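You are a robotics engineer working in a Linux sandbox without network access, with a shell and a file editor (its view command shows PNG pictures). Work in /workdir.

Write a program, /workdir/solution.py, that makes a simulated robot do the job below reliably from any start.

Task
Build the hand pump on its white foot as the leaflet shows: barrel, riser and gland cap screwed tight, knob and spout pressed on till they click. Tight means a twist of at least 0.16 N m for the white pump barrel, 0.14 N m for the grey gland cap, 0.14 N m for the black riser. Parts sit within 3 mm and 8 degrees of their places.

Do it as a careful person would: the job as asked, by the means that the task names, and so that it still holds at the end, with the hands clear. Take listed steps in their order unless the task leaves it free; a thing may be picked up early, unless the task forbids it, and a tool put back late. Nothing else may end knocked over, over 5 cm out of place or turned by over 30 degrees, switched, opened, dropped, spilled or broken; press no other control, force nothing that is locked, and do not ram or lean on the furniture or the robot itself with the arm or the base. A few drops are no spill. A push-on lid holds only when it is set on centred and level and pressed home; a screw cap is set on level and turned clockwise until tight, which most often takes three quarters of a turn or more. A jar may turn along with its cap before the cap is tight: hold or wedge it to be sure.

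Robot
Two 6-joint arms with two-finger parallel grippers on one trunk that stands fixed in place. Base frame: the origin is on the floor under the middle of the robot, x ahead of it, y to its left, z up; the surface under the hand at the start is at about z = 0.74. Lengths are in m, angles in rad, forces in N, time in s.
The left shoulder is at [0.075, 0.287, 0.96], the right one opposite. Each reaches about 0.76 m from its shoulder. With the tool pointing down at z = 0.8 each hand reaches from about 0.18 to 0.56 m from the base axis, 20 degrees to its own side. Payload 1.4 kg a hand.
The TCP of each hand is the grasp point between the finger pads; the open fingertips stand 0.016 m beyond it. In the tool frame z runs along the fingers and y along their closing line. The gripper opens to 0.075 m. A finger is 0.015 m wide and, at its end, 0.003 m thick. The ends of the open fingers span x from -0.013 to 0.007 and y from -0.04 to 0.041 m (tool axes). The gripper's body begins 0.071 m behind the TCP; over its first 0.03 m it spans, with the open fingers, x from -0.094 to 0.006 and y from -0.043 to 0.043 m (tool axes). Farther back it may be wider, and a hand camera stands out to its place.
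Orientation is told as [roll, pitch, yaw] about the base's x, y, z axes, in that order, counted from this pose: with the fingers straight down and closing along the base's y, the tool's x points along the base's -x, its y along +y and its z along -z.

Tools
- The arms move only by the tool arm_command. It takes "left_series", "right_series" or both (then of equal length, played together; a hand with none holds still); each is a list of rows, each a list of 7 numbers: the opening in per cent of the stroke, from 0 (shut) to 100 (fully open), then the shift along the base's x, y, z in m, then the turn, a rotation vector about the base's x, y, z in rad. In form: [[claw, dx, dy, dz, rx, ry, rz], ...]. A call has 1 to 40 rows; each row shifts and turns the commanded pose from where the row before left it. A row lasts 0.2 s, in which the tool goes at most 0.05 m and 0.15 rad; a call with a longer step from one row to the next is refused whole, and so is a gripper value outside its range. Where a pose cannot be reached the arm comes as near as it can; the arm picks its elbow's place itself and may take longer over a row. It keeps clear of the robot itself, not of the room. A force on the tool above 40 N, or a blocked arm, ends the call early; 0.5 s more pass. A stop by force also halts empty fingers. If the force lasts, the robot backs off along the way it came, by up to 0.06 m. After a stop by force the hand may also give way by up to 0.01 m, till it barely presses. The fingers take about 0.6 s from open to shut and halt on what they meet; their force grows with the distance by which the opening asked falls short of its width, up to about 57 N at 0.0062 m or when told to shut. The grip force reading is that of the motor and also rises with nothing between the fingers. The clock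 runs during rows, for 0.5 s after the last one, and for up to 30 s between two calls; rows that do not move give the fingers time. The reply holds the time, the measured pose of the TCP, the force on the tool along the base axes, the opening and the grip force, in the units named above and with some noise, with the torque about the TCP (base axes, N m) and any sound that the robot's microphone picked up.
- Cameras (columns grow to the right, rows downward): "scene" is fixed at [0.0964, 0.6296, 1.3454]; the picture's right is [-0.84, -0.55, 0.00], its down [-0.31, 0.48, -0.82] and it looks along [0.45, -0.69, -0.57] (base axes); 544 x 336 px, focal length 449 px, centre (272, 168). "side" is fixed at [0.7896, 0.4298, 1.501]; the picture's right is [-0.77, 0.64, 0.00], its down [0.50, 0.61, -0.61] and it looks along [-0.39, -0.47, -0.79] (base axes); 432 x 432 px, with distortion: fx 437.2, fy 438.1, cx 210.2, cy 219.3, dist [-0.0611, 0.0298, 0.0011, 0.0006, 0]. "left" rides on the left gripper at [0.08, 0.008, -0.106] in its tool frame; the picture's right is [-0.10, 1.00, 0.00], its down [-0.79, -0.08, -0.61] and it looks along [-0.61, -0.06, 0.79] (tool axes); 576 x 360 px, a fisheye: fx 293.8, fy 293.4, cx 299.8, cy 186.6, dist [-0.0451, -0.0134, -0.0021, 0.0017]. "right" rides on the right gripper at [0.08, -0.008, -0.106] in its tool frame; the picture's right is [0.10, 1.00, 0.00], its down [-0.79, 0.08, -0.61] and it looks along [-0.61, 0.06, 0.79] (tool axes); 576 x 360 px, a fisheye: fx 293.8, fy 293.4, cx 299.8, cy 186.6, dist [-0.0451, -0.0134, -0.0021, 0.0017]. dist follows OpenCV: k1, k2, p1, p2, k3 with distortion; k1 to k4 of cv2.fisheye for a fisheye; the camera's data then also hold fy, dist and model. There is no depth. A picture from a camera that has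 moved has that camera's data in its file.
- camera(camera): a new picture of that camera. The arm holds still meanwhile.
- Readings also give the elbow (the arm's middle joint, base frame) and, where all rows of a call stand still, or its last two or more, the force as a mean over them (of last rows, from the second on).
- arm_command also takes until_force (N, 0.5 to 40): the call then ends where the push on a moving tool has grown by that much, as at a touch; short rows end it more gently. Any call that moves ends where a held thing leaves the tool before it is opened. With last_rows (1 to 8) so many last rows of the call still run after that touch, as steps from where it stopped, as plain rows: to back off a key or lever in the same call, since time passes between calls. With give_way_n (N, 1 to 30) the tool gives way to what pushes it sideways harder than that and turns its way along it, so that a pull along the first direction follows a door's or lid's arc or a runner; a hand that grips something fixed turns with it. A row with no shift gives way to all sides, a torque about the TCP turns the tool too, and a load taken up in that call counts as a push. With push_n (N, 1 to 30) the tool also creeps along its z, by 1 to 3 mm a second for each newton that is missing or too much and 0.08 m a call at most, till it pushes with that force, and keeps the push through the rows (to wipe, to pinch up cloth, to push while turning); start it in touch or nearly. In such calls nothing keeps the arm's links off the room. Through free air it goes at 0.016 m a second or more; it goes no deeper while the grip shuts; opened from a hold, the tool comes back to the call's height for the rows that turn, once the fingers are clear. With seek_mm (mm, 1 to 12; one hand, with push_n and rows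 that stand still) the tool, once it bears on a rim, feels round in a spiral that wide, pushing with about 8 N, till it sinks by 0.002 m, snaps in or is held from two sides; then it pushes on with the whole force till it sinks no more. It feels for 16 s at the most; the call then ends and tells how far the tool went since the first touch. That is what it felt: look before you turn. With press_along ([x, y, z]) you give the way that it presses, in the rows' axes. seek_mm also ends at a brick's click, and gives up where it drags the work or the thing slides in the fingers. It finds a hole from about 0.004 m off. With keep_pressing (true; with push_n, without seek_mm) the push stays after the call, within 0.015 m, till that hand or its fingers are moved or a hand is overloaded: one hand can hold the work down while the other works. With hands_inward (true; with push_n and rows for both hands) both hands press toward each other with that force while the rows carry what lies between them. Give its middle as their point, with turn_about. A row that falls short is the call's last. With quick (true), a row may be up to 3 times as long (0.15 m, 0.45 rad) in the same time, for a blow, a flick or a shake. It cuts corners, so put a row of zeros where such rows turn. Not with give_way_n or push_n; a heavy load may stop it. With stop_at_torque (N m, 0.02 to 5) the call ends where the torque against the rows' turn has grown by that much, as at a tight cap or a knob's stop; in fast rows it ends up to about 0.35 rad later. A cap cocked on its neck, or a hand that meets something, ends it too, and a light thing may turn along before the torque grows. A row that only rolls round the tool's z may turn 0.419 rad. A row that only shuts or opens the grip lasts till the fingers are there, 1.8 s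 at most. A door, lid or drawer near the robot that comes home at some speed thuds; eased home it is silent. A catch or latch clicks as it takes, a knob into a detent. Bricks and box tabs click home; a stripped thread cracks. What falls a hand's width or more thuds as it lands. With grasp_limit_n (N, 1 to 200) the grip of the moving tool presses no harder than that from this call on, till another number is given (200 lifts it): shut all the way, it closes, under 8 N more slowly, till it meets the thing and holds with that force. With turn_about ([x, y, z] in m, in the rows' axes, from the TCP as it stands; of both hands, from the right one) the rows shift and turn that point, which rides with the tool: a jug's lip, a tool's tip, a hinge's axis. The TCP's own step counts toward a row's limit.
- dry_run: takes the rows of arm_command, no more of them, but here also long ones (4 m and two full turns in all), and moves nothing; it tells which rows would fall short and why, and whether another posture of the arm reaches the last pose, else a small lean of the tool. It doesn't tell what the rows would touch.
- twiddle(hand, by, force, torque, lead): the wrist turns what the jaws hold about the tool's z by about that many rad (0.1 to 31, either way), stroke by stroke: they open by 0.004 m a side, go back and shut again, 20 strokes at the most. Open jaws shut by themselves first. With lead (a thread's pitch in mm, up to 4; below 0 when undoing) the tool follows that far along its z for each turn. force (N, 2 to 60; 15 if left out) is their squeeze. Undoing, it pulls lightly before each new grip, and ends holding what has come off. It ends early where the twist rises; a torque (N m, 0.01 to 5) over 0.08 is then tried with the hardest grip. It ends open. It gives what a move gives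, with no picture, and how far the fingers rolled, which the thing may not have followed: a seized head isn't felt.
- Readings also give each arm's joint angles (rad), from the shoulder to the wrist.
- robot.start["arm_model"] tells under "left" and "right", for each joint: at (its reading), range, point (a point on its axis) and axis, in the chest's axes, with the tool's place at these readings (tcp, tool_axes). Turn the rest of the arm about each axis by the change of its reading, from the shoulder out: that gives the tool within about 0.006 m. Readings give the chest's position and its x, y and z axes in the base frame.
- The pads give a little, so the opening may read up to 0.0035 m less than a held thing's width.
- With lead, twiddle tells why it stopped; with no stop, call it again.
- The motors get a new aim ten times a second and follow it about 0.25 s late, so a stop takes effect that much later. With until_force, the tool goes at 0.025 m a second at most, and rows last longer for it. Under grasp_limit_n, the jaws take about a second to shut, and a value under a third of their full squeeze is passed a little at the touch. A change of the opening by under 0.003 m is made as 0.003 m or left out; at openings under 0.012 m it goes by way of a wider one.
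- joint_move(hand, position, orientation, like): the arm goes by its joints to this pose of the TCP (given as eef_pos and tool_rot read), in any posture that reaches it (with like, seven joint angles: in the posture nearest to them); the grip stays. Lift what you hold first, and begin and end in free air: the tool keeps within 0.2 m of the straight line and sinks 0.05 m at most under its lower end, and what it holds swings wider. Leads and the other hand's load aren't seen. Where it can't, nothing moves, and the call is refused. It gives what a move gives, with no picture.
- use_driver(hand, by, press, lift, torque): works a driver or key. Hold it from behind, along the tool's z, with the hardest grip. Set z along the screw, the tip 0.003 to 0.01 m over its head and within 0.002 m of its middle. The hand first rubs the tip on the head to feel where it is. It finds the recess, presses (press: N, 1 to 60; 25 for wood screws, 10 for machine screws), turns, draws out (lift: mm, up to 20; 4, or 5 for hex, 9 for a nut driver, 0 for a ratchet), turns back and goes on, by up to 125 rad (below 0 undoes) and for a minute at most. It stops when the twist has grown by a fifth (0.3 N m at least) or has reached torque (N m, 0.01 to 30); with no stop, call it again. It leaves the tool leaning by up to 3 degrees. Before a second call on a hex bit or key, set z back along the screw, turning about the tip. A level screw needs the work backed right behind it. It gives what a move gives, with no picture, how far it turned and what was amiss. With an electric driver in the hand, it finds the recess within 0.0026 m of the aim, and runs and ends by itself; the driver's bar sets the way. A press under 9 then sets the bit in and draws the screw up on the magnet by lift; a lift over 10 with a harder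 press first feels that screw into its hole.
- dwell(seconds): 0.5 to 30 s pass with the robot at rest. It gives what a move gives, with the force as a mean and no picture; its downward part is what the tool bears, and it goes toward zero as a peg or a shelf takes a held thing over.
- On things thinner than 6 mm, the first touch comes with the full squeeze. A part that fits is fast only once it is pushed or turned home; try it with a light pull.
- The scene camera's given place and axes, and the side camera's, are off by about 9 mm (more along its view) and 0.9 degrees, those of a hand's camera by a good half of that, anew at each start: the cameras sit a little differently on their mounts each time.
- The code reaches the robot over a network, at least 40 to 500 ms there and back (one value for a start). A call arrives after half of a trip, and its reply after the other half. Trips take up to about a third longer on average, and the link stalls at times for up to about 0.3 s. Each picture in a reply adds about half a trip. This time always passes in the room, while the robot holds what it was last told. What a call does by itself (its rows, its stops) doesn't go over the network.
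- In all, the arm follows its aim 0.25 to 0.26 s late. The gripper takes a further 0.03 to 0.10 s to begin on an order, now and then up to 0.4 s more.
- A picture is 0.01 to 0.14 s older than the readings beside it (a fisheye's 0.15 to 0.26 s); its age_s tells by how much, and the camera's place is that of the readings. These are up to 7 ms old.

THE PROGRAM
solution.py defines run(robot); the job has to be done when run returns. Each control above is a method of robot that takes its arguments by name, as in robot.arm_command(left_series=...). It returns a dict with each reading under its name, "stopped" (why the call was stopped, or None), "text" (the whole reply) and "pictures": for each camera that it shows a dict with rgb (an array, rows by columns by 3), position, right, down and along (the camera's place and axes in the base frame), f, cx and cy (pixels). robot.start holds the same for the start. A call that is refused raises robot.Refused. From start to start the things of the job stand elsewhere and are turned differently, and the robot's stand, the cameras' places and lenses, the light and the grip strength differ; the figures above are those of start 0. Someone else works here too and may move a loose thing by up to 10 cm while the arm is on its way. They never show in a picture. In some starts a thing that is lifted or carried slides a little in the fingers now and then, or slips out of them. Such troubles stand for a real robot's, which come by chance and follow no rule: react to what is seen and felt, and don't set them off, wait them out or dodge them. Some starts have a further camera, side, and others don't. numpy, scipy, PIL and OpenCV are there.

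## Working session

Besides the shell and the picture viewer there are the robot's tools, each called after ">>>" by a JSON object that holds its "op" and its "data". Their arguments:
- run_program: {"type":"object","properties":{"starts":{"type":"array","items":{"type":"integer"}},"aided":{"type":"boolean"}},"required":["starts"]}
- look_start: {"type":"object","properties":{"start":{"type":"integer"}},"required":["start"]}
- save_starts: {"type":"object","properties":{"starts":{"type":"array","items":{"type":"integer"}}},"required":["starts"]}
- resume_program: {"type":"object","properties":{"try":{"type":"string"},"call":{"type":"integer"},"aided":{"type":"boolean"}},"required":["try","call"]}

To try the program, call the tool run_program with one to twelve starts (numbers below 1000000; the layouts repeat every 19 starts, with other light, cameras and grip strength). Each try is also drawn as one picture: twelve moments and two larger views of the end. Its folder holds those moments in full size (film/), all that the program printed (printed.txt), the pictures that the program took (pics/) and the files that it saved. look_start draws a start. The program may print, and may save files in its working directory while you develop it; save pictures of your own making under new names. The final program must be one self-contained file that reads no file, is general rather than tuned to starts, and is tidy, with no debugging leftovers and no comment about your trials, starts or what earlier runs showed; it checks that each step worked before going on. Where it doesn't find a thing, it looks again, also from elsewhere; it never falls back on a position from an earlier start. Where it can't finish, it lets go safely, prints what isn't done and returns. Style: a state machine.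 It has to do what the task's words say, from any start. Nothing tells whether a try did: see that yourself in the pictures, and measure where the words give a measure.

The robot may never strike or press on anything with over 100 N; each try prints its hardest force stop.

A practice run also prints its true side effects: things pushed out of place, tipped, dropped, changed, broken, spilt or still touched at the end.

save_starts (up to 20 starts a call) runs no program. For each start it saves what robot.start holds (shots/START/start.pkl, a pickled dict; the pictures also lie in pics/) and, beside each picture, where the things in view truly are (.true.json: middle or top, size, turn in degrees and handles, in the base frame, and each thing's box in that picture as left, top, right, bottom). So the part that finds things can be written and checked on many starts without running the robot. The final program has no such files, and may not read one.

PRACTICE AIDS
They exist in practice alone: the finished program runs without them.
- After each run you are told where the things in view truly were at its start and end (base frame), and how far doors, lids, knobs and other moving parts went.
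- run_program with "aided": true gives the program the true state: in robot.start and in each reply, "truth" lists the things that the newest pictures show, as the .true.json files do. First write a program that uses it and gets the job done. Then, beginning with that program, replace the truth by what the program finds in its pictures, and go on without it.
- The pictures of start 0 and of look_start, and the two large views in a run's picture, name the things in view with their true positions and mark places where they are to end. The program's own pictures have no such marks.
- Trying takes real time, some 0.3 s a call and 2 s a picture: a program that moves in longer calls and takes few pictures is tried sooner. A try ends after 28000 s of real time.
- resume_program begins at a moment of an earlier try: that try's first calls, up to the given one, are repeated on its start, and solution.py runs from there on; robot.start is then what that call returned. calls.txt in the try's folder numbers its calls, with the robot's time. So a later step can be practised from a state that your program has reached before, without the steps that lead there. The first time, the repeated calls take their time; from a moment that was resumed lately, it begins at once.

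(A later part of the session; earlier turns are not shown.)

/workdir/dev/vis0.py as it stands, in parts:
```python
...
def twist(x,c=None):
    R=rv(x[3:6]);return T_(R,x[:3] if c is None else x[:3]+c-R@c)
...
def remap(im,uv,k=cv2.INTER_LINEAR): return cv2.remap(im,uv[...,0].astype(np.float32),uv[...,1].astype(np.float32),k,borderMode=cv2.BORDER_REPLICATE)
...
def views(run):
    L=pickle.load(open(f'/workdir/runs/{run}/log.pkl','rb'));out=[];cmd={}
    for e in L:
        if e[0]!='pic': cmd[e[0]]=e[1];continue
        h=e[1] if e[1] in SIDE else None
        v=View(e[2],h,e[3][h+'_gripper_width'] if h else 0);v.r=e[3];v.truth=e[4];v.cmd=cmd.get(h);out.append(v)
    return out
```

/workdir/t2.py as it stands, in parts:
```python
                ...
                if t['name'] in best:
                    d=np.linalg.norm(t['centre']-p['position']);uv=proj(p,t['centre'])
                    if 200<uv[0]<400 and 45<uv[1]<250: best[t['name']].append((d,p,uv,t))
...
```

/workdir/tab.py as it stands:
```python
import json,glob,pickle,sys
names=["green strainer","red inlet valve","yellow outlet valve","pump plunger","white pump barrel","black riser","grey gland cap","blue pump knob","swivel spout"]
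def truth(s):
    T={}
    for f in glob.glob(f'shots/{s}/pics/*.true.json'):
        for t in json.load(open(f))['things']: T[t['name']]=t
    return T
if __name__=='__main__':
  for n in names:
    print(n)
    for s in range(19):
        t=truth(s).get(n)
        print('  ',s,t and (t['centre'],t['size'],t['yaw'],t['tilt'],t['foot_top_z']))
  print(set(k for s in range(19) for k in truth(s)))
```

View /workdir/v/a.png

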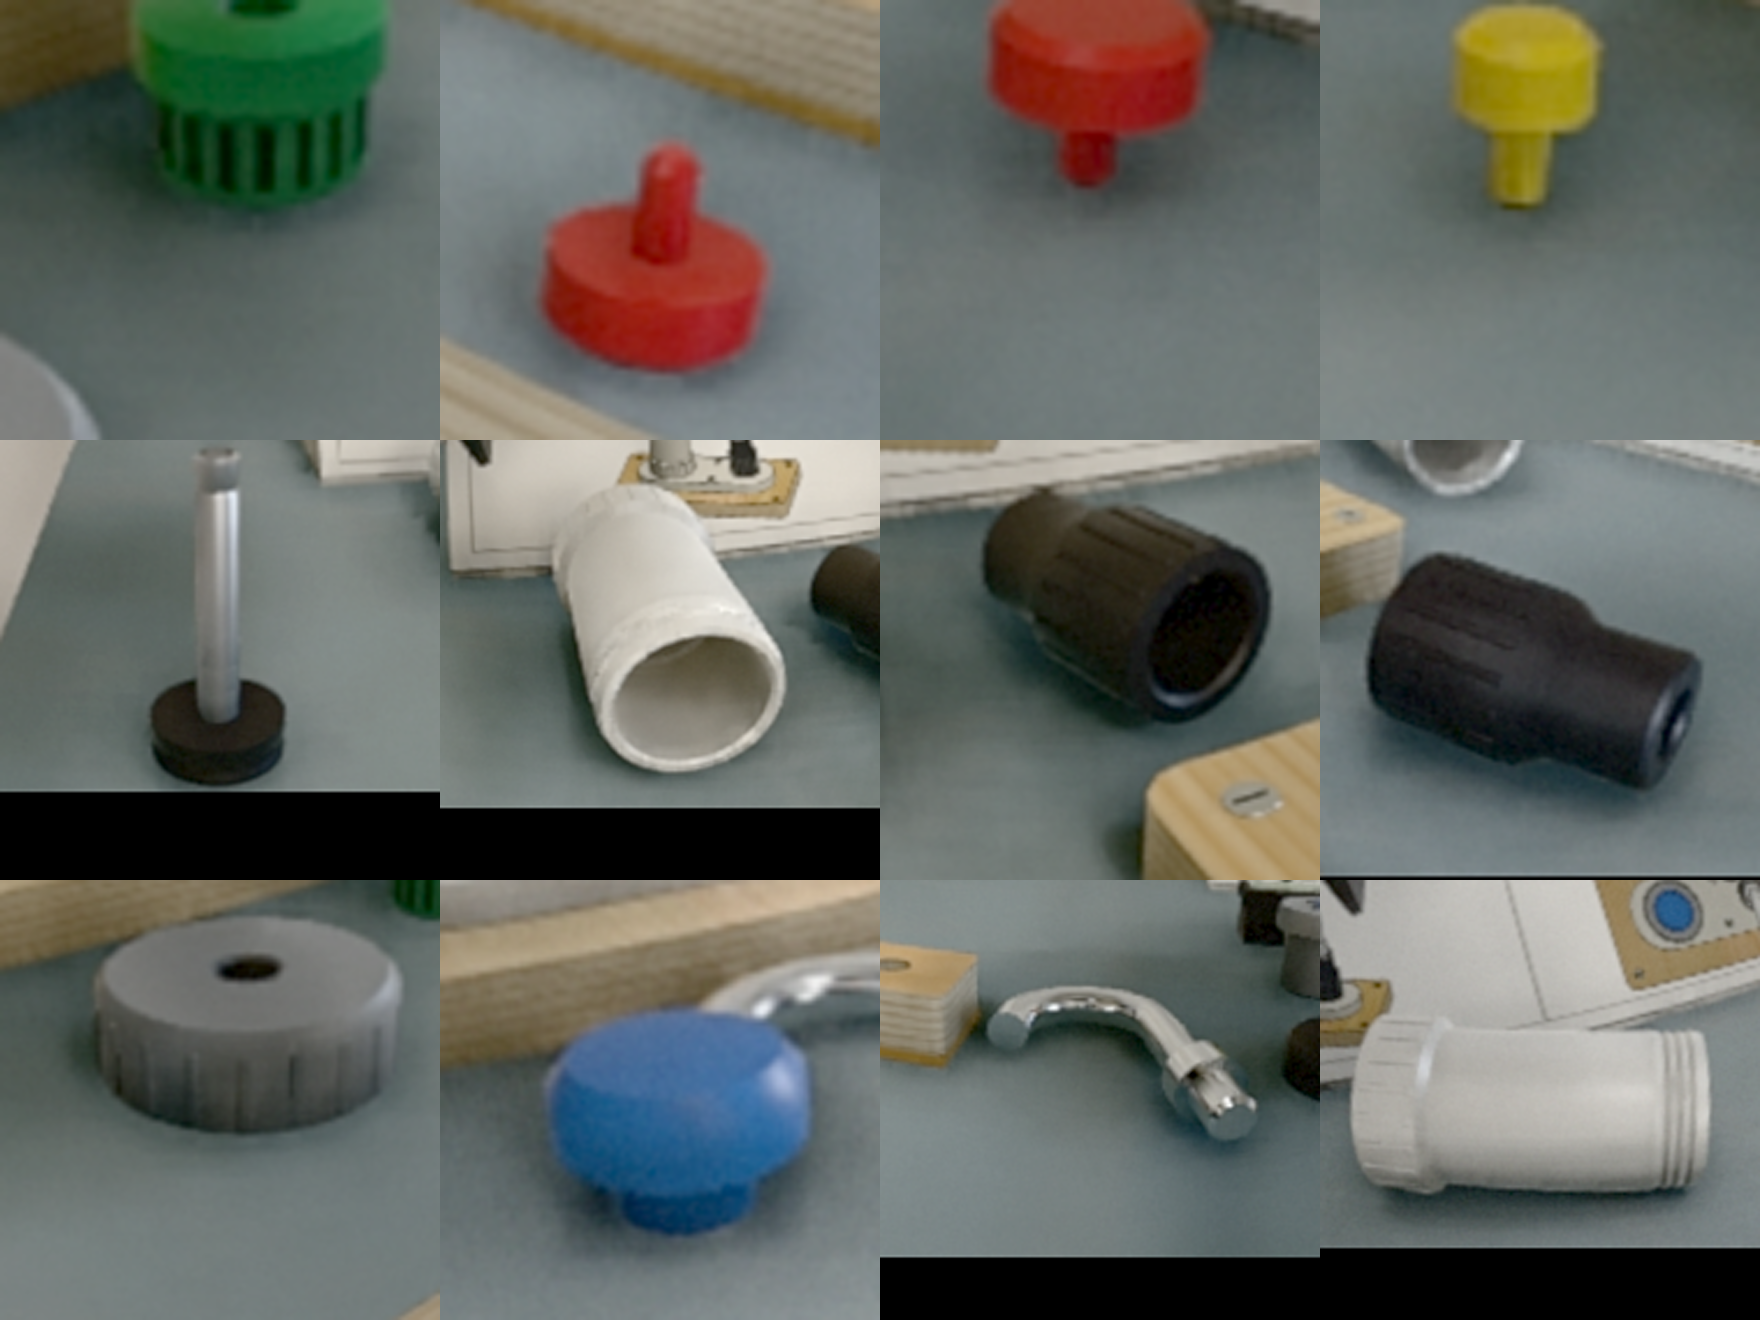

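```bash
mkdir -p /workdir/src; cd /workdir; cat > build.py <<'E'
# build.py [final]: joins src/*.py into lib.py (and into solution.py with 'final')
import glob,sys
t='\n\n'.join(open(f).read().strip('\n')+'\n' for f in sorted(glob.glob('/workdir/src/*.py')))
open('/workdir/lib.py','w').write(t)
if 'final' in sys.argv: open('/workdir/solution.py','w').write(t)
E
cat > src/10_geometry.py <<'E'
"""Builds the hand pump on its foot.

The hand cameras measure everything by fitting the outlines of known shapes. The fixed foot
serves as the reference against which both arms are calibrated while they work. A state machine
takes each part through: find, plan, pick, (lay down and take anew), set in, fasten, check.
Units are m, rad, N and s. Poses are 4 x 4 matrices, often whole stacks of them.
"""
from dataclasses import dataclass, field

import cv2
import numpy as np
from scipy import ndimage
from scipy.spatial import ConvexHull
from scipy.spatial.transform import Rotation

MM = 0.001
DEG = np.pi / 180
UP = np.array([0.0, 0.0, 1.0])
TABLE_Z = 0.74
HANDS = ("left", "right")
SIDE = {"left": 1, "right": -1}
OTHER = {"left": "right", "right": "left"}
TOOL_DOWN = np.diag([-1.0, 1.0, -1.0])


# ---------------------------------------------------------------------------- geometry

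def norm(v):
    return np.sqrt(np.sum(np.square(v), axis=-1))


def unit(v):
    return v / (norm(v)[..., None] + 1e-12)


def rot(vector):
    return Rotation.from_rotvec(np.array(vector, float)).as_matrix()


def rotvec(matrix):
    return Rotation.from_matrix(np.array(matrix[..., :3, :3])).as_rotvec()


def rot_about(axis, angle):
    i, j = (axis + 1) % 3, (axis + 2) % 3
    matrix = np.zeros(np.shape(angle) + (3, 3))
    matrix[..., axis, axis] = 1
    matrix[..., i, i] = matrix[..., j, j] = np.cos(angle)
    matrix[..., j, i] = np.sin(angle)
    matrix[..., i, j] = -matrix[..., j, i]
    return matrix


def rot_x(angle):
    return rot_about(0, angle)


def rot_y(angle):
    return rot_about(1, angle)


def rot_z(angle):
    return rot_about(2, angle)


def rot_between(a, b):
    """The shortest turn that takes direction a to direction b."""
    return rot(unit(np.cross(a, b)) * angle_between(a, b))


def angle_between(a, b):
    return np.arctan2(norm(np.cross(a, b)), np.sum(a * b, axis=-1))


def wrap(angle):
    return (angle + np.pi) % (2 * np.pi) - np.pi


def frame(turn=np.eye(3), place=(0, 0, 0)):
    pose = np.zeros(np.broadcast_shapes(np.shape(turn)[:-2], np.shape(place)[:-1]) + (4, 4))
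    pose[..., :3, :3], pose[..., :3, 3], pose[..., 3, 3] = turn, place, 1
    return pose


def inverse(pose):
    back = np.swapaxes(pose[..., :3, :3], -1, -2)
    return frame(back, -(back @ pose[..., :3, 3:])[..., 0])


def apply(pose, points):
    """Points moved by a pose; a stack of poses gives a stack of point sets."""
    if pose.ndim == 2:
        return points @ pose[:3, :3].T + pose[:3, 3]
    return points @ np.swapaxes(pose[..., :3, :3], -1, -2) + pose[..., None, :3, 3]


def shifted(pose, offset):
    return frame(pose[..., :3, :3], pose[..., :3, 3] + offset)


def nudged(pose, step):
    """The pose shifted by step[:3] and turned about its own origin by step[3:]."""
    return frame(rot(step[..., 3:]) @ pose[..., :3, :3], pose[..., :3, 3] + step[..., :3])


def difference(a, b):
    """The step that nudges pose b to pose a."""
    turn = rotvec(a[..., :3, :3] @ np.swapaxes(b[..., :3, :3], -1, -2))
    return np.concatenate([a[..., :3, 3] - b[..., :3, 3], turn], axis=-1)


def turned_about(pose, centre, turn):
    return frame(turn, centre - turn @ centre) @ pose


def tilted_tool(place, heading, tilt):
    """A tool pose whose fingers lean from straight down toward the heading."""
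    return frame(rot_z(heading) @ rot_y(-np.asarray(tilt)) @ TOOL_DOWN, place)


def circle(count, start=0.0, end=2 * np.pi):
    angles = start + (end - start) * (np.arange(count) + 0.5) / count
    return np.stack([np.cos(angles), np.sin(angles), 0 * angles], axis=1)


def line(a, b, count):
    share = (np.arange(count)[:, None] + 0.5) / count
    return np.asarray(a, float) * (1 - share) + np.asarray(b, float) * share
E
cat > src/20_shapes.py <<'E'
# ---------------------------------------------------------------------------- shapes
# A shape gives the signed distance of points to its surface, and the edges that an eye at some
# place could see on it, as points with tangents. Both are in the shape's own frame.

def join_edges(pieces):
    return np.vstack([p for p, _ in pieces]), np.vstack([t for _, t in pieces])


def ring_edge(centre, radius, spacing, start=0.0, end=2 * np.pi):
    out = circle(max(6, int((end - start) * radius / spacing)), start, end)
    return centre + radius * out, np.cross(UP, out)


def line_edge(a, b, spacing):
    count = max(1, int(norm(np.subtract(b, a)) / spacing))
    return line(a, b, count), np.tile(unit(np.subtract(b, a)), (count, 1))


class Lathe:
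    """A solid of revolution about z. Its profile, (radius, height) in mm, runs outward along the
    bottom, up the outside and back in; creases are the corners that show as lines."""
    CELL, BORDER = 0.2 * MM, 20 * MM

    def __init__(self, profile, creases=()):
        self.profile, self.creases = np.array(profile, float) * MM, creases
        self.radius, self.height = self.profile.max(axis=0)
        self.middle = UP * self.height / 2
        self.bound = np.hypot(self.radius, self.height / 2)
        self.sides = np.roll(self.profile, -1, axis=0) - self.profile
        self.normals = unit(self.sides[:, ::-1] * [1, -1])
        self.field = None

    def distance(self, points):
        if self.field is None:
            size = (np.array([self.radius, self.height + self.BORDER]) + self.BORDER) / self.CELL
            solid = np.zeros(size.astype(int)[::-1], np.uint8)
            corners = (self.profile + [0, self.BORDER]) / self.CELL
            cv2.fillPoly(solid, [np.rint(corners * 16).astype(np.int32)], 1, shift=4)
            self.field = self.CELL * (ndimage.distance_transform_edt(1 - solid)
                                      - np.maximum(ndimage.distance_transform_edt(solid) - 1, 0))
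        col = np.hypot(points[..., 0], points[..., 1]) / self.CELL + 0.5
        row = (points[..., 2] + self.BORDER) / self.CELL + 0.5
        return self.field[np.clip(row, 0, self.field.shape[0] - 1).astype(int),
                          np.minimum(col, self.field.shape[1] - 1).astype(int)]

    def edges(self, eye, spacing):
        pieces = []
        away, bearing = np.hypot(eye[0], eye[1]) + 1e-9, np.arctan2(eye[1], eye[0])
        for i, (r, z) in enumerate(self.profile):
            if r > 0:
                points, tangents = ring_edge(UP * z, r, spacing)
                sight = np.stack([points[:, :2] @ eye[:2] / r - r, eye[2] - points[:, 2]], axis=1)
                before, after = (sight @ self.normals[[i - 1, i]].T > 0).T
                shown = before | after if i in self.creases else before ^ after
                pieces.append((points[shown], tangents[shown]))
            outward, upward = self.normals[i]
            if outward > 0.2 and norm(self.sides[i]) > 0.8 * spacing:
                cosine = (r - upward / outward * (eye[2] - z)) / away
                if abs(cosine) < 1:
                    r2, z2 = self.profile[i] + self.sides[i]
                    for angle in bearing + np.array([1, -1]) * np.arccos(cosine):
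                        out = np.array([np.cos(angle), np.sin(angle), 0])
                        pieces.append(line_edge(out * r + UP * z, out * r2 + UP * z2, spacing))
        return join_edges(pieces)

    def skin(self, spacing):
        """Points spread over the surface, and their normals."""
        pieces = []
        for corner, side, normal in zip(self.profile, self.sides, self.normals):
            for r, z in line(corner, corner + side, max(1, round(norm(side) / spacing))):
                if r > 0:
                    out = circle(max(5, int(2 * np.pi * r / spacing)))
                    pieces.append((out * r + UP * z, out * normal[0] + UP * normal[1]))
        return join_edges(pieces)


class Spout:
    """A turned stem along z with a bent tube on top, whose hook points along x."""

    def __init__(self, stem, tube, bend, sweep, tail):
        self.stem, self.tube = stem, tube * MM
        angles = np.linspace(0, sweep * DEG, 25)
        self.tangents = np.stack([np.sin(angles), 0 * angles, np.cos(angles)], axis=1)
        self.path = UP * stem.height + bend * MM * np.stack(
            [1 - np.cos(angles), 0 * angles, np.sin(angles)], axis=1)
        end = self.path[-1] + self.tangents[-1] * tail * MM
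        self.path = np.vstack([self.path, line(self.path[-1], end, 3), end])
        self.tangents = np.vstack([self.tangents, np.tile(self.tangents[-1], (4, 1))])
        self.radius, self.height = stem.radius, self.path[:, 2].max() + self.tube
        self.middle = np.array([0.4 * bend * MM, 0, 0.55 * self.height])
        self.bound = max(norm(self.middle), norm(self.path - self.middle).max()) + self.tube

    def distance(self, points):
        nearest = self.stem.distance(points)
        for centre in self.path[:-3:2]:
            nearest = np.minimum(nearest, norm(points - centre) - self.tube)
        return nearest

    def tube_ring(self, index, count):
        across = np.cross(self.tangents[index], [0, 1, 0])
        return circle(count)[:, :2] @ np.array([across, [0, 1, 0]])

    def edges(self, eye, spacing):
        points, tangents = self.stem.edges(eye, spacing)
        below = points[:, 2] < self.stem.height - 1e-6
        every = max(1, round(spacing / norm(self.path[1] - self.path[0])))
        path, along = self.path[:-1:every], self.tangents[:-1:every]
        across = self.tube * unit(np.cross(along, path - eye))
        out = self.tube_ring(-1, max(6, int(2 * np.pi * self.tube / spacing)))
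        return join_edges([(points[below], tangents[below]), (path + across, along),
                           (path - across, along),
                           (self.path[-1] + self.tube * out, np.cross(self.tangents[-1], out))])

    def skin(self, spacing):
        every = max(1, round(spacing / norm(self.path[1] - self.path[0])))
        pieces = [self.stem.skin(spacing)]
        for index in range(len(self.path) - 1, 0, -every):
            out = self.tube_ring(index, max(5, int(2 * np.pi * self.tube / spacing)))
            pieces.append((self.path[index] + self.tube * out, out))
        return join_edges(pieces)


class Convex:
    """The convex hull of some corners, given in mm."""

    def __init__(self, corners):
        self.corners = np.array(corners, float) * MM
        self.hull = ConvexHull(self.corners)
        self.middle = self.corners.mean(axis=0)
        self.bound = norm(self.corners - self.middle).max()

    def distance(self, points):
        return (points @ self.hull.equations[:, :3].T + self.hull.equations[:, 3]).max(axis=-1)


def box(xs, ys, zs):
    return Convex([(x, y, z) for x in xs for y in ys for z in zs])


@dataclass
class Body:
    """A shape at a pose."""
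    shape: object
    pose: np.ndarray

    def distance(self, points):
        return self.shape.distance(apply(inverse(self.pose), points))

    def hides(self, points, eye, slack):
        """For which points the line of sight passes the surface nearer than the slack."""
        sight, length = unit(eye - points), norm(eye - points)
        to_middle = apply(self.pose, self.shape.middle) - points
        along = np.sum(to_middle * sight, axis=1)
        half = np.sqrt(np.maximum((self.shape.bound + 2 * MM) ** 2 - norm(to_middle) ** 2 + along ** 2, 0))
        first, last = np.maximum(along - half, 0), np.minimum(along + half, length - 25 * MM)
        hidden = last > first
        if hidden.any():
            steps = first[hidden, None] + (last - first)[hidden, None] * np.linspace(0.1, 1, 36) ** 2
            samples = points[hidden, None] + steps[..., None] * sight[hidden, None]
            hidden[hidden] = self.distance(samples).min(axis=1) < slack
        return hidden
E
cat > src/30_vision.py <<'E'
# ---------------------------------------------------------------------------- pictures

def sample(image, pixels, method=cv2.INTER_LINEAR):
    return cv2.remap(image, pixels[..., 0].astype(np.float32), pixels[..., 1].astype(np.float32),
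                     method, borderMode=cv2.BORDER_REPLICATE)


class View:
    """A picture with its lens, the pose of its camera, and its colour gradients."""

    def __init__(self, picture):
        self.rgb = np.asarray(picture["rgb"], np.uint8)
        self.focal = np.array([picture["f"], picture.get("fy", picture["f"])])
        self.centre = np.array([picture["cx"], picture["cy"]])
        self.fisheye = picture.get("model") == "fisheye"
        self.lens = list(picture.get("dist", [0] * 5))
        u, _, v = np.linalg.svd(np.array([picture[k] for k in ("right", "down", "along")]).T)
        self.pose = frame(u @ v, picture["position"])
        image = self.rgb.astype(np.float32)
        image *= 110 / max(np.percentile(image[:150].mean(axis=2), 60), 30)
        grey = image.mean(axis=2, keepdims=True)
        image = cv2.GaussianBlur(grey + 1.5 * (image - grey), (0, 0), 0.6)
        self.slope_x = cv2.Sobel(image, -1, 1, 0, scale=1 / 8)
        self.slope_y = cv2.Sobel(image, -1, 0, 1, scale=1 / 8)
        rows, cols = np.indices(image.shape[:2])
        self.usable = np.pad(np.ones(np.subtract(rows.shape, 6), bool), 3)
        if self.fisheye:
            self.usable &= np.hypot(cols - self.centre[0], rows - self.centre[1]) < 0.97 * self.focal[0]
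        self.blockers = []
        self.strokes = None

    @property
    def eye(self):
        return self.pose[:3, 3]

    def project(self, points):
        local = (points - self.eye) @ self.pose[:3, :3]
        off_axis = np.hypot(local[..., 0], local[..., 1]) + 1e-12
        k = self.lens
        if self.fisheye:
            angle = np.minimum(np.arctan2(off_axis, local[..., 2]), 1.4)
            a2 = angle * angle
            radius = angle * (1 + a2 * (k[0] + a2 * (k[1] + a2 * (k[2] + a2 * k[3]))))
        else:
            radius = np.minimum(off_axis / np.maximum(local[..., 2], 1e-6), 1.2)
            radius = radius * (1 + radius ** 2 * (k[0] + radius ** 2 * k[1]))
        return local[..., :2] * (radius / off_axis)[..., None] * self.focal + self.centre

    def index(self, pixels):
        """The row and column at which to look up these pixels."""
        height, width = self.usable.shape
        return (np.clip(pixels[..., 1] + 0.5, 0, height - 1).astype(int),
                np.clip(pixels[..., 0] + 0.5, 0, width - 1).astype(int))

    def shows(self, points, blockers=()):
        """Which points lie in the picture with none of the blockers in front."""
        shown = self.usable[self.index(self.project(points))]
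        for body in [*blockers, *self.blockers]:
            if shown.any():
                shown[shown] = ~body.hides(points[shown], self.eye, 0.5 * MM)
        return shown

    def outline(self, body, blockers=(), pixels_apart=3.0):
        """The edges of a body that show in this picture, in the body's frame."""
        eye = apply(inverse(body.pose), self.eye)
        points, tangents = body.shape.edges(eye, pixels_apart * norm(eye - body.shape.middle) / self.focal[0])
        placed = apply(body.pose, points)
        shown = self.shows(placed, blockers)
        shown[shown] = ~body.hides(placed[shown], self.eye, -0.3 * MM)
        return points[shown], tangents[shown]

    def normals(self, points, tangents):
        pixels = self.project(points)
        along = unit(1e4 * (self.project(points + 1e-4 * tangents) - pixels))
        return pixels, along[..., ::-1] * [1, -1]

    def find_edges(self, pixels, normals, reach):
        """Along each normal: the offsets at which the picture has an edge, and how clear each is."""
        offsets = np.arange(-reach - 0.5, reach + 0.6, 0.5)
        grid = pixels[:, None] + offsets[:, None] * normals[:, None]
        gx, gy = (sample(slope, grid, cv2.INTER_CUBIC) for slope in (self.slope_x, self.slope_y))
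        nx, ny = normals[:, None, None, 0], normals[:, None, None, 1]
        across, along = norm(gx * nx + gy * ny), norm(gx * ny - gy * nx)
        a, b, c = across[:, :-2], across[:, 1:-1], across[:, 2:]
        peak = (b > a) & (b >= c)
        offsets = offsets[1:-1] + 0.25 * peak * (a - c) / np.minimum(a - 2 * b + c, -1e-6)
        clear = (peak * np.maximum(b - 1.5 * along[:, 1:-1], 0)) ** 2
        return offsets, clear / (clear + 36) * (0.3 + 0.7 * b / (across.max(axis=1, keepdims=True) + 1e-6))

    def edge_strength(self, pixels, normals):
        """A quick, blurred measure of whether the picture has such edges, for wide searches."""
        if self.strokes is None:
            layers = []
            for nx, ny, _ in circle(8, 0, np.pi):
                clear = np.maximum(norm(self.slope_x * nx + self.slope_y * ny)
                                   - 1.5 * norm(self.slope_x * ny - self.slope_y * nx), 0)
                layers.append(cv2.GaussianBlur((clear / (clear + 8)).astype(np.float32), (0, 0), 1.3))
            self.strokes = np.array(layers, np.float16) * self.usable
        layer = np.floor(np.arctan2(normals[..., 1], normals[..., 0]) / np.pi * 8).astype(int) % 8
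        return self.strokes[(layer, *self.index(pixels))].astype(np.float32)


@dataclass
class Fit:
    """A fitted pose. Support is the share of the outline that the pictures bear out, count the
    length of that outline in samples, and information the weight that they give to each nudge."""
    pose: np.ndarray
    support: float = 0.0
    count: int = 0
    information: np.ndarray = None


def spread(shift, turn, axes=np.eye(3)):
    """The information matrix of a pose that may be off by so much along and about the axes."""
    matrix = np.zeros((6, 6))
    matrix[:3, :3] = axes / np.square(shift) @ axes.T
    matrix[3:, 3:] = axes / np.square(turn) @ axes.T
    return matrix


def fit_pose(shape, views, pose, prior, reaches=(5, 3, 2, 2), blockers=(), expected=None, pivot=None):
    """Moves a shape till its outline lies on the edges in the views.

    The prior tells how firmly it is held to the expected pose, for turns about the pivot; the
    reaches tell how many pixels to search in each round."""
    expected = pose if expected is None else expected
    lever = frame(place=shape.middle if pivot is None else apply(inverse(expected), pivot))
    result = Fit(pose)
    for reach in reaches:
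        found = []
        for view in views:
            points, tangents = view.outline(Body(shape, pose), blockers)
            if len(points):
                pixels, normals = view.normals(apply(pose, points), tangents @ pose[:3, :3].T)
                found.append((view, points, pixels, normals, *view.find_edges(pixels, normals, reach)))
        if sum(len(item[1]) for item in found) < 8:
            return Fit(pose)
        for _ in range(3):
            rows, misses, weights = [], [], []
            for view, points, pixels, normals, offsets, clarity in found:
                placed = apply(pose, points)
                seen = view.project(placed + 1e-5 * np.eye(4, 3)[:, None])
                slope = 1e5 * np.sum((seen[:3] - seen[3]) * normals, axis=2).T
                miss = offsets - np.sum((seen[3] - pixels) * normals, axis=1)[:, None]
                belief = clarity * np.exp(-0.5 * (2.5 * miss / reach) ** 2)
                total = belief.sum(axis=1)
                rows.append(np.hstack([slope, np.cross(placed - (pose @ lever)[:3, 3], slope)]))
                misses.append(np.sum(belief * miss, axis=1) / (total + 1e-9))
                weights.append(total / (total + 0.15))
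            rows, misses, weights = (np.concatenate(x) for x in (rows, misses, weights))
            weighted = rows.T * weights / (reach / 2) ** 2
            step = np.linalg.solve(weighted @ rows + prior,
                                   weighted @ misses - prior @ difference(pose @ lever, expected @ lever))
            pose = nudged(pose @ lever, step) @ inverse(lever)
        result = Fit(pose, weights.mean(), len(weights), weighted @ rows)
    return result


def outline_scores(shape, views, pose, others, blockers=()):
    """How well the outline at the pose would match the views if moved to each of the other poses."""
    total, count = np.zeros(len(others)), 0
    for view in views:
        points, tangents = view.outline(Body(shape, pose), blockers, pixels_apart=4.0)
        if len(points):
            _, normals = view.normals(apply(pose, points), tangents @ pose[:3, :3].T)
            total += view.edge_strength(view.project(apply(others, points)), normals).sum(axis=1)
            count += len(points)
    return total / max(count, 1)
E
python build.py; python -c "
from tab import *
import pickle
print(truth(5)['yellow outlet valve'],truth(1)['red inlet valve'])
for s in range(0,19,3):
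    d=pickle.load(open(f'shots/{s}/start.pkl','rb'));print(d['chest position'],d['arm_model']['left'].keys() if s==0 else '')
print([ (s,truth(s)['white pump barrel']['yaw']) for s in (1,4)])
"
```

```text
{'name': 'yellow outlet valve', 'centre': [0.469, 0.024, 0.748], 'size': [0.016, 0.016, 0.023], 'yaw': 83.0, 'tilt': 90, 'foot_top_z': [0.738, 0.757], 'box': [233, 159, 244, 174]} {'name': 'red inlet valve', 'centre': [0.42, -0.138, 0.751], 'size': [0.025, 0.025, 0.023], 'yaw': 165.0, 'tilt': 180, 'foot_top_z': [0.74, 0.763], 'box': [64, 172, 75, 186]}
[0.0001, 0.0001, 0.9602] dict_keys(['at', 'range', 'point', 'axis', 'slides', 'tcp', 'tool_axes'])
[0.0001, -0.0, 0.9601] 
[0.0, -0.0, 0.9601] 
[0.0001, -0.0001, 0.9599] 
[0.0, 0.0001, 0.9601] 
[0.0001, 0.0, 0.96] 
[-0.0003, -0.0001, 0.9601] 
[(1, -118.0), (4, 174.0)]
```

```bash
cd /workdir; cat > src/40_arm.py <<'E'
# ---------------------------------------------------------------------------- the arms' build

JOINT_LOW = np.array([-2.583, -1.536, 0.035, -1.536, 0.035, -2.059])
JOINT_HIGH = np.array([3.019, 2.059, 3.054, 1.536, 3.107, 2.059])
UPPER_ARM, FOREARM, WRIST_LINK = 0.264, np.hypot(0.245, 0.06), 0.074
FOREARM_CRANK = np.arctan2(0.06, 0.245)
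WRIST_TO_TCP = np.array([0.044, 0.0, 0.1663])
WRIST_TO_TOOL = rot_y(np.pi / 2)


def arm_base(hand):
    return np.array([0.06, 0.3 * SIDE[hand], 0.96])


def arm_chain(hand, q):
    """For joint angles q: the tool's pose, and a point and the axis of each joint."""
    side = SIDE[hand]
    swing = rot_z(-side * q[..., 0])
    out, across = swing[..., 0], swing[..., 1]
    pitches = q[..., 1], q[..., 1] + q[..., 2] - FOREARM_CRANK, q[..., 1] + q[..., 2] + q[..., 3]
    points = [arm_base(hand) + 0 * out, arm_base(hand) + 0.02 * out]
    for length, pitch in zip((UPPER_ARM, FOREARM, WRIST_LINK), pitches):
        points.append(points[-1] + length * (np.sin(pitch)[..., None] * out + np.cos(pitch)[..., None] * UP))
    wrist = swing @ rot_y(pitches[2] - np.pi / 2) @ rot_z(side * (q[..., 4] - np.pi / 2))
    turn = wrist @ rot_x(-side * q[..., 5]) @ WRIST_TO_TOOL
    axes = [0 * out - side * UP, across, across, across, side * wrist[..., 2], -side * wrist[..., 0]]
    return (frame(turn, points[-1] + turn @ WRIST_TO_TCP),
            np.stack(points + points[-1:], axis=-2), np.stack(axes, axis=-2))


def solve_joints(hand, tool):
    """The joint angles for tool poses, and how far they stay from the joints' limits and from a
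    stretched elbow; that margin is below zero where a pose is out of reach."""
    side = SIDE[hand]
    wrist = tool[..., :3, 3] - tool[..., :3, :3] @ WRIST_TO_TCP - arm_base(hand)
    swing = np.arctan2(wrist[..., 1], wrist[..., 0])
    turn = rot_z(-swing) @ tool[..., :3, :3] @ WRIST_TO_TOOL.T
    yaw = np.arcsin(np.clip(turn[..., 1, 0], -1, 1))
    pitch = np.pi + wrap(np.arctan2(-turn[..., 2, 0], turn[..., 0, 0]) - np.pi / 2)
    roll = np.arctan2(-turn[..., 1, 2], turn[..., 1, 1])
    out = np.hypot(wrist[..., 0], wrist[..., 1]) - 0.02 - WRIST_LINK * np.sin(pitch)
    high = wrist[..., 2] - WRIST_LINK * np.cos(pitch)
    cosine = (out ** 2 + high ** 2 - UPPER_ARM ** 2 - FOREARM ** 2) / (2 * UPPER_ARM * FOREARM)
    bend = np.arccos(np.clip(cosine, -1, 1))
    lean = np.arctan2(out, high) - np.arctan2(FOREARM * np.sin(bend), UPPER_ARM + FOREARM * np.cos(bend))
    q = np.stack([-side * swing, lean, bend + FOREARM_CRANK, pitch - lean - bend - FOREARM_CRANK,
                  np.pi / 2 + side * yaw, -side * roll], axis=-1)
    margin = np.minimum(q - JOINT_LOW, JOINT_HIGH - q).min(axis=-1)
    return q, np.minimum(margin, 1.5 * (0.985 - cosine))


def jacobian(hand, q):
    tool, points, axes = arm_chain(hand, q)
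    return np.hstack([np.cross(axes, tool[:3, 3] - points), axes]).T


def gravity_torques(hand, q):
    tool, points, axes = arm_chain(hand, q)
    masses = ((1.5, (points[..., 1, :] + points[..., 2, :]) / 2, 2),
              (1.0, (points[..., 2, :] + points[..., 3, :]) / 2, 3),
              (0.45, points[..., 3, :], 3), (0.4, points[..., 4, :], 4),
              (0.7, tool[..., :3, :] @ [-0.044, 0, -0.1, 1], 6))
    torques = np.zeros(np.shape(q))
    for mass, centre, bearers in masses:
        moments = np.cross(centre[..., None, :] - points, -9.81 * mass * UP)
        torques[..., :bearers] += np.sum(moments * axes, axis=-1)[..., :bearers]
    return torques
E
python build.py; cat > dev/servo.py <<'E'
import sys;sys.path.insert(0,'/workdir')
from lib import *
import pickle
np.set_printoptions(precision=4,suppress=True,linewidth=160)
def rd(r,h):
    a=r[h+'_tool_rot'];return frame(rot_z(a[2])@rot_y(a[1])@rot_x(a[0])@TOOL_DOWN,r[h+'_eef_pos'])
for run in ['004_start0','004_start1','004_start4','004_start8']:
  L=pickle.load(open(f'/workdir/runs/{run}/log.pkl','rb'))
  for h in HANDS:
    E=[e for e in L if e[0]==h];qc=solve_joints(h,np.array([e[1] for e in E]))[0];qm=solve_joints(h,np.array([rd(e[2],h) for e in E]))[0]
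    d=(qc[1:]-qm[:-1]);e=(qm-qc)[1:];g=gravity_torques(h,qm)[1:];o=[]
    for j in range(6):
        k=(abs(d[:,j])>.08)&(abs(e[:,j])<.07);A=np.c_[-np.sign(d[k,j]),g[k,j],-np.sign(d[k,j])*abs(g[k,j])]
        x=np.linalg.solve(A.T@A+1e-2*np.eye(3),A.T@e[k,j]);o.append(f'{x[0]*1e3:5.1f}{x[1]*1e3:5.1f}{x[2]*1e3:5.1f} s{(A@x-e[k,j]).std()*1e3:3.1f}')
    print(run[-1],h[0],k.sum(),'|'.join(o))
print(g.mean(0),g.std(0))
E
python dev/servo.py
```

```text
0 l 48   7.2  0.0  0.0 s3.5|  1.2  0.4  2.4 s5.9|-18.0  0.4  7.1 s5.8| 27.5-10.0 16.9 s12.5| 21.2 43.6-10.7 s9.0| 25.2  0.0  0.0 s10.3
0 r 34   4.8  0.0  0.0 s4.3|  1.6  0.3  2.3 s5.0|-29.4  0.2  8.7 s6.2| 22.5-12.7 20.9 s12.6| 21.5 11.8 26.2 s8.6| 24.5  0.0  0.0 s9.7
1 l 54   3.7  0.0  0.0 s5.6| -0.7  0.3  2.3 s7.3| -5.1  0.6  4.4 s9.1| 27.5-12.9 17.1 s12.1| 24.6-18.5 20.8 s8.3| 24.9  0.0  0.0 s9.7
1 r 32   2.0  0.0  0.0 s3.3| -0.6  0.3  2.6 s6.2|-17.7  1.3  6.9 s8.0| 15.1-11.3 22.9 s11.5| 23.0-17.5 30.6 s7.2| 23.7 -0.0  0.0 s8.4
4 l 19   1.7  0.0  0.0 s4.0| -1.9  0.3  2.8 s3.7| 48.2  0.9 -5.4 s8.4| 17.9  1.4  3.3 s5.8| 17.5 19.0  1.8 s2.9| 19.0 -0.0 -0.0 s3.9
4 r 20   6.2  0.0  0.0 s3.6|  2.6  0.4  2.4 s4.8| 32.7  0.6 -2.2 s7.9| 18.6  6.2  4.7 s7.2| 17.3 21.7 11.7 s2.9| 18.1 -0.0  0.0 s3.0
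8 l 22   5.2  0.0  0.0 s4.2|  3.2  0.4  2.4 s2.9|-16.1  0.7  6.7 s3.8| 15.7  1.4 11.5 s6.2| 16.5 -1.4 16.6 s3.0| 20.3 -0.0  0.0 s3.6
8 r 21   3.9  0.0  0.0 s4.2| 10.7  0.3  1.4 s4.3| 19.2  0.7 -0.3 s6.3| 22.6  5.6 -5.9 s10.2| 14.3  9.1 21.9 s1.2| 21.8  0.0 -0.0 s4.2
[ 0.      6.297   5.1958  0.3588 -0.0224  0.    ] [0.     1.925  0.1715 0.2491 0.1177 0.    ]
```

```bash
cd /workdir; cat > src/25_models.py <<'E'
class Foot:
    """The foot on its board. The origin is under the board's middle, x runs toward the hose and
    y toward the big boss."""
    middle, bound = np.array([0, 0, 20 * MM]), 118 * MM

    def __init__(self, board=(55, 100, 17.8, 6), plate=(30.5, 48, -48, 29), screws=(42.6, 87.9, 19.8, -7.9, 3.3),
                 big=(40, 12.7, 18, 42.7), small=(-45.4, 3.6, 11, 43)):
        self.board, self.plate, self.screws = (np.array(x) * MM for x in (board, plate, screws))
        self.bosses = [Body(Lathe([(bore, plate[3]), (outer, plate[3]), (outer, top), (bore, top)], (2, 3)),
                            frame(place=(0, y * MM, 0))) for y, bore, outer, top in (big, small)]

    def distance(self, points):
        x, y, z = np.moveaxis(points, -1, 0)
        half_x, half_y, board_top, _ = self.board
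        radius, front, back, plate_top = self.plate
        board = np.maximum(np.maximum(abs(x) - half_x, abs(y) - half_y), z - board_top)
        plate = np.maximum(np.hypot(x, y - np.clip(y, back, front)) - radius, z - plate_top)
        return np.min([board, plate] + [boss.distance(points) for boss in self.bosses], axis=0)

    def edges(self, eye, spacing):
        half_x, half_y, board_top, corner = self.board
        radius, front, back, plate_top = self.plate
        wide = 1.8 * spacing
        pieces = []
        for s in (1, -1):
            for z in (0, board_top):
                pieces += [line_edge((s * half_x, corner - half_y, z), (s * half_x, half_y - corner, z), wide),
                           line_edge((corner - half_x, s * half_y, z), (half_x - corner, s * half_y, z), wide)]
            for z in (board_top, plate_top):
                pieces += [line_edge((s * radius, back, z), (s * radius, front, z), wide),
                           ring_edge((0, front if s > 0 else back, z), radius, wide,
                                     np.pi * (s < 0), np.pi * (1 + (s < 0)))]
            x, y, plate_x, plate_y, head = self.screws
            for centre in ((s * x, y, board_top), (s * x, -y, board_top), (s * plate_x, plate_y, plate_top)):
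                pieces.append(ring_edge(centre, head, spacing))
        for boss in self.bosses:
            points, tangents = boss.shape.edges(eye - boss.pose[:3, 3], spacing)
            upper = points[:, 2] > plate_top + MM
            pieces.append((apply(boss.pose, points[upper]), tangents[upper]))
        return join_edges(pieces)


# One finger in mm, in the tool's frame, with y counted from the finger's inner face.
TIP_BACK, TIP_FRONT, TIP_OUTER = (-6.6, -0.3, 16.4), (6.3, -0.2, 16.2), (7.2, 1.8, 15.5)
KNEE, HEEL, ROOT = (7.8, 6.4, -12.4), (-64.6, 2.6, -49.7), (8.1, 20.5, -47.0)
FINGER = (Convex([TIP_BACK, TIP_FRONT, TIP_OUTER, KNEE, (-6.6, 1.8, 15.5), (7.5, 0.8, -12.4),
                  (-32, 0.8, -12.4), (-32, 5, -12.4)]),
          Convex([KNEE, HEEL, ROOT, (7.5, 0.8, -12.4), (-32, 0.8, -12.4), (-32, 5, -12.4), (8, 3, -62),
                  (8, 22, -62), (-65, 3, -62), (-65, 9, -62)]))
PALM = box((-94, 8), (-45, 45), (-103, -62))
MOTOR = box((-78, -10), (-34, 34), (-200, -103))
CAMERA_CASE = box((58, 100), (-26, 26), (-135, -96))
CAMERA_BAR = box((-10, 60), (-16, 16), (-140, -108))


def finger_poses(width):
    return [frame(np.diag([1, s, 1]), (0, s * width / 2, 0)) for s in (1, -1)]


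def gripper_bodies(tool, width):
    return ([Body(piece, tool @ pose) for pose in finger_poses(width) for piece in FINGER]
            + [Body(piece, tool) for piece in (PALM, MOTOR, CAMERA_CASE, CAMERA_BAR)])


class FingerOutline:
    """The edges of both open fingers that their own camera sees."""
    middle, bound = np.zeros(3), 0.0

    def __init__(self, width):
        pieces = []
        for a, b, first, last in ((TIP_BACK, HEEL, 0.04, 0.6), (TIP_OUTER, KNEE, 0.08, 0.9), (KNEE, ROOT, 0.08, 0.9),
                                  (TIP_FRONT, TIP_BACK, 0.25, 0.85), (TIP_FRONT, TIP_OUTER, 0, 1)):
            a, b = np.array(a) * MM, np.array(b) * MM
            points, tangents = line_edge(a + first * (b - a), a + last * (b - a), 2.2 * MM)
            pieces += [(apply(pose, points), tangents @ pose[:3, :3]) for pose in finger_poses(width)]
        self.points, self.tangents = join_edges(pieces)

    def distance(self, points):
        return np.ones(points.shape[:-1])

    def edges(self, eye, spacing):
        return self.points, self.tangents


FOOT = Foot()
E
cat > src/45_motion.py <<'E'
class ArmModel:
    """Where the tool truly is for given readings, learned from sights of the foot.

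    Its values come in sixes: the pose of the arm's base, the joints' zeros, their give under
    gravity, their backlash, and the seat of the gripper."""
    USUAL = np.concatenate([np.zeros(12), [0, 0.0015, 0.0015, 0.012, 0.012, 0], np.full(6, -0.002), np.zeros(6)])
    SPREAD = np.concatenate([[0.03, 0.03, 0.004, 0.003, 0.003, 0.08], [0.005, 0.03, 0.03, 0.04, 0.04, 0.06],
                             [1e-5, 0.001, 0.001, 0.008, 0.008, 1e-5], np.full(6, 0.0025),
                             np.full(3, 0.0015), np.full(3, 0.008)])
    SCATTER = np.diag(np.repeat([0.6 * MM, 0.2 * DEG], 3) ** 2)

    def __init__(self, hand):
        self.hand = hand
        self.values, self.doubt = self.USUAL.copy(), np.diag(self.SPREAD ** 2)
        self.mount = frame()
        self.sights = []

    def terms(self, q, trailing, values):
        offsets = (values[..., 6:12] + values[..., 12:18] * gravity_torques(self.hand, q)
                   + values[..., 18:24] * trailing)
        return nudged(frame(), values[..., :6]), offsets, nudged(frame(), values[..., 24:])

    def tool(self, q, trailing=0.0, values=None):
        base, offsets, seat = self.terms(q, trailing, self.values if values is None else values)
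        return base @ arm_chain(self.hand, q + offsets)[0] @ seat

    def joints(self, tool, trailing=0.0):
        """The readings at which the tool is truly at these poses, and their margins."""
        base, _, seat = self.terms(np.zeros(6), 0.0, self.values)
        q, margin = solve_joints(self.hand, inverse(base) @ tool @ inverse(seat))
        if q.size < 3000:
            q = q - self.terms(q - self.values[6:12], trailing, self.values)[1]
        else:
            q = q - self.values[6:12] - self.values[12:18] * [0, 6.5, 5.2, 0.4, 0, 0]
        bend = q[..., 2] - FOREARM_CRANK
        limits = np.minimum(q - JOINT_LOW, JOINT_HIGH - q).min(axis=-1)
        return q, np.minimum(np.minimum(limits, 1.5 * (0.985 - np.cos(np.maximum(bend, 0)))), margin + 0.04)

    def camera(self, q, trailing):
        """The camera's poses, and how they change with each value."""
        trials = self.values + 1e-5 * np.eye(31, 30, -1)[:, None]
        poses = self.tool(q, trailing, trials.repeat(len(q), axis=1).reshape(-1, 30)
                          .reshape(31, len(q), 30)) @ self.mount
        steps = difference(poses[1:].reshape(-1, 4, 4), np.tile(poses[0], (30, 1, 1)))
        return poses[0], 1e5 * steps.reshape(30, len(q), 6).transpose(1, 2, 0)

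    def expect(self, q, trailing):
        """The camera's pose at these readings and its covariance."""
        poses, slopes = self.camera(q[None], trailing[None])
        return poses[0], slopes[0] @ self.doubt @ slopes[0].T + self.SCATTER

    def learn(self, q, trailing, camera, covariance):
        self.sights.append((q, trailing, camera, np.linalg.inv(covariance + self.SCATTER)))
        q, trailing, seen, weights = (np.array(x) for x in zip(*self.sights))
        for first_round in (True, False, False):
            poses, slopes = self.camera(q, trailing)
            miss = difference(seen, poses)
            trust = 1 / (1 + np.einsum("ni,nij,nj->n", miss, weights, miss) / 20)
            if first_round:
                trust[-1] = 1
            weighted = slopes.transpose(0, 2, 1) @ weights * trust[:, None, None]
            self.doubt = np.linalg.inv((weighted @ slopes).sum(axis=0) + np.diag(self.SPREAD ** -2))
            self.values += self.doubt @ (np.einsum("nij,nj->i", weighted, miss)
                                         - (self.values - self.USUAL) / self.SPREAD ** 2)
E
sed -i 's/nudged(frame(), values\[..., :6\]), offsets, nudged(frame(), values\[..., 24:\])/twist(values[..., :6]), offsets, twist(values[..., 24:])/' src/45_motion.py
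python - <<'E'
import re
p='/workdir/src/45_motion.py';t=open(p).read()
t=t.replace('''        trials = self.values + 1e-5 * np.eye(31, 30, -1)[:, None]
        poses = self.tool(q, trailing, trials.repeat(len(q), axis=1).reshape(-1, 30)
                          .reshape(31, len(q), 30)) @ self.mount
        steps = difference(poses[1:].reshape(-1, 4, 4), np.tile(poses[0], (30, 1, 1)))
        return poses[0], 1e5 * steps.reshape(30, len(q), 6).transpose(1, 2, 0)
''','''        poses = self.tool(q, trailing, self.values + 1e-5 * np.eye(31, 30, -1)[:, None]) @ self.mount
        return poses[0], 1e5 * difference(poses[1:], poses[0]).transpose(1, 2, 0)
''');open(p,'w').write(t)
p='/workdir/src/10_geometry.py';t=open(p).read()
t=t.replace('''    return Rotation.from_rotvec(np.array(vector, float)).as_matrix()
''','''    vector = np.array(vector, float)
    return Rotation.from_rotvec(vector.reshape(-1, 3)).as_matrix().reshape(vector.shape + (3,))
''').replace('''    return Rotation.from_matrix(np.array(matrix[..., :3, :3])).as_rotvec()
''','''    return Rotation.from_matrix(np.array(matrix).reshape(-1, 3, 3)).as_rotvec().reshape(matrix.shape[:-1])
''').replace('''def nudged(pose, step):''','''def twist(step):
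    return frame(rot(step[..., 3:]), step[..., :3])


def nudged(pose, step):''');open(p,'w').write(t)
E
python build.py; grep -m3 -A14 'STOP\|stop' runs/005_start3/printed.txt | head -40; head -c 1500 runs/005_start3/calls.txt; python -c "
import pickle;d=pickle.load(open('shots/0/start.pkl','rb'));print(d.keys());print({k:v for k,v in d['pictures']['left'].items() if k!='rgb'})"
```

```text
STOP stopped in row 2 (left hand): the force on the tool passed its limit at 41 N (the readings are from after the stop); the commanded pose is now the measured one []
Traceback (most recent call last):
  File "solution.py", line 37, in run
    print(round(z,3),err(r,T).round(1),(Q(r)-ik(h,T)).round(3),r['left_mean force'],r['left_torque'])
                                                               ~^^^^^^^^^^^^^^^^^^^
KeyError: 'left_mean force'
1 1.4 s arm_command
2 4.1 s arm_command
3 7.6 s arm_command
4 11.0 s arm_command
5 14.5 s arm_command
6 17.9 s arm_command
7 21.4 s arm_command
8 24.8 s arm_command
9 28.3 s arm_command
10 31.7 s arm_command
11 36.6 s arm_command
12 41.5 s arm_command
13 46.3 s arm_command
14 51.1 s arm_command
15 56.0 s arm_command
16 60.9 s arm_command
17 65.7 s arm_command
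18 70.6 s arm_command
19 75.8 s arm_command
20 81.1 s arm_command
21 86.3 s arm_command
22 91.6 s arm_command
23 96.8 s arm_command
24 102.1 s arm_command
25 107.3 s arm_command
26 112.6 s arm_command
27 119.8 s arm_command
28 127.1 s arm_command
29 134.3 s arm_command
30 141.6 s arm_command
31 148.8 s arm_command
32 156.1 s arm_command
33 163.3 s arm_command
34 170.6 s arm_command
35 171.6 s arm_command
36 172.8 s arm_command
37 174.0 s arm_command
38 175.2 s arm_command
39 176.3 s arm_command
40 177.8 s arm_command
41 178.8 s arm_command
42 180.1 s arm_command
43 181.1 s arm_command
44 182.4 s arm_command
45 183.4 s arm_command
46 184.7 s arm_command
47 185.8 s arm_command
48 187.0 s arm_command
49 188.1 s arm_command
50 189.4 s arm_command
51 190.4 s arm_command
52 192.1 s arm_command
53 193.1 s arm_command
54 194.8 s arm_command
55 196.0 s arm_command
56 197.7 s arm_command
57 198.8 s arm_command
58 200.4 s arm_command
59 201.5 s arm_command
60 203.2 s arm_command
61 204.2 s arm_command
62 205.9 s arm_command
63 206.9 s arm_command
64 208.6 s arm_command
65 209.7 s arm_command
66 211.4 s arm_command
67 212.4 s arm_codict_keys(['stopped', 'text', 'time', 'left_eef_pos', 'left_tool_rot', 'left_force', 'left_torque', 'left_gripper_width', 'left_finger_force', 'left_joint angles', 'left_elbow', 'right_eef_pos', 'right_tool_rot', 'right_force', 'right_torque', 'right_gripper_width', 'right_finger_force', 'right_joint angles', 'right_elbow', 'chest position', 'chest axes', 'pictures', 'arm_model'])
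{'position': array([0.1798, 0.0939, 1.1305]), 'right': array([ 0.1073,  0.9942, -0.0095]), 'down': array([ 0.7856, -0.079 ,  0.6137]), 'along': array([ 0.6094, -0.0734, -0.7894]), 'f': 293.8, 'cx': 299.8, 'cy': 186.6, 'fy': 293.4, 'dist': array([-0.0451, -0.0134, -0.0021,  0.0017]), 'model': 'fisheye', 'age_s': 0.225}
```

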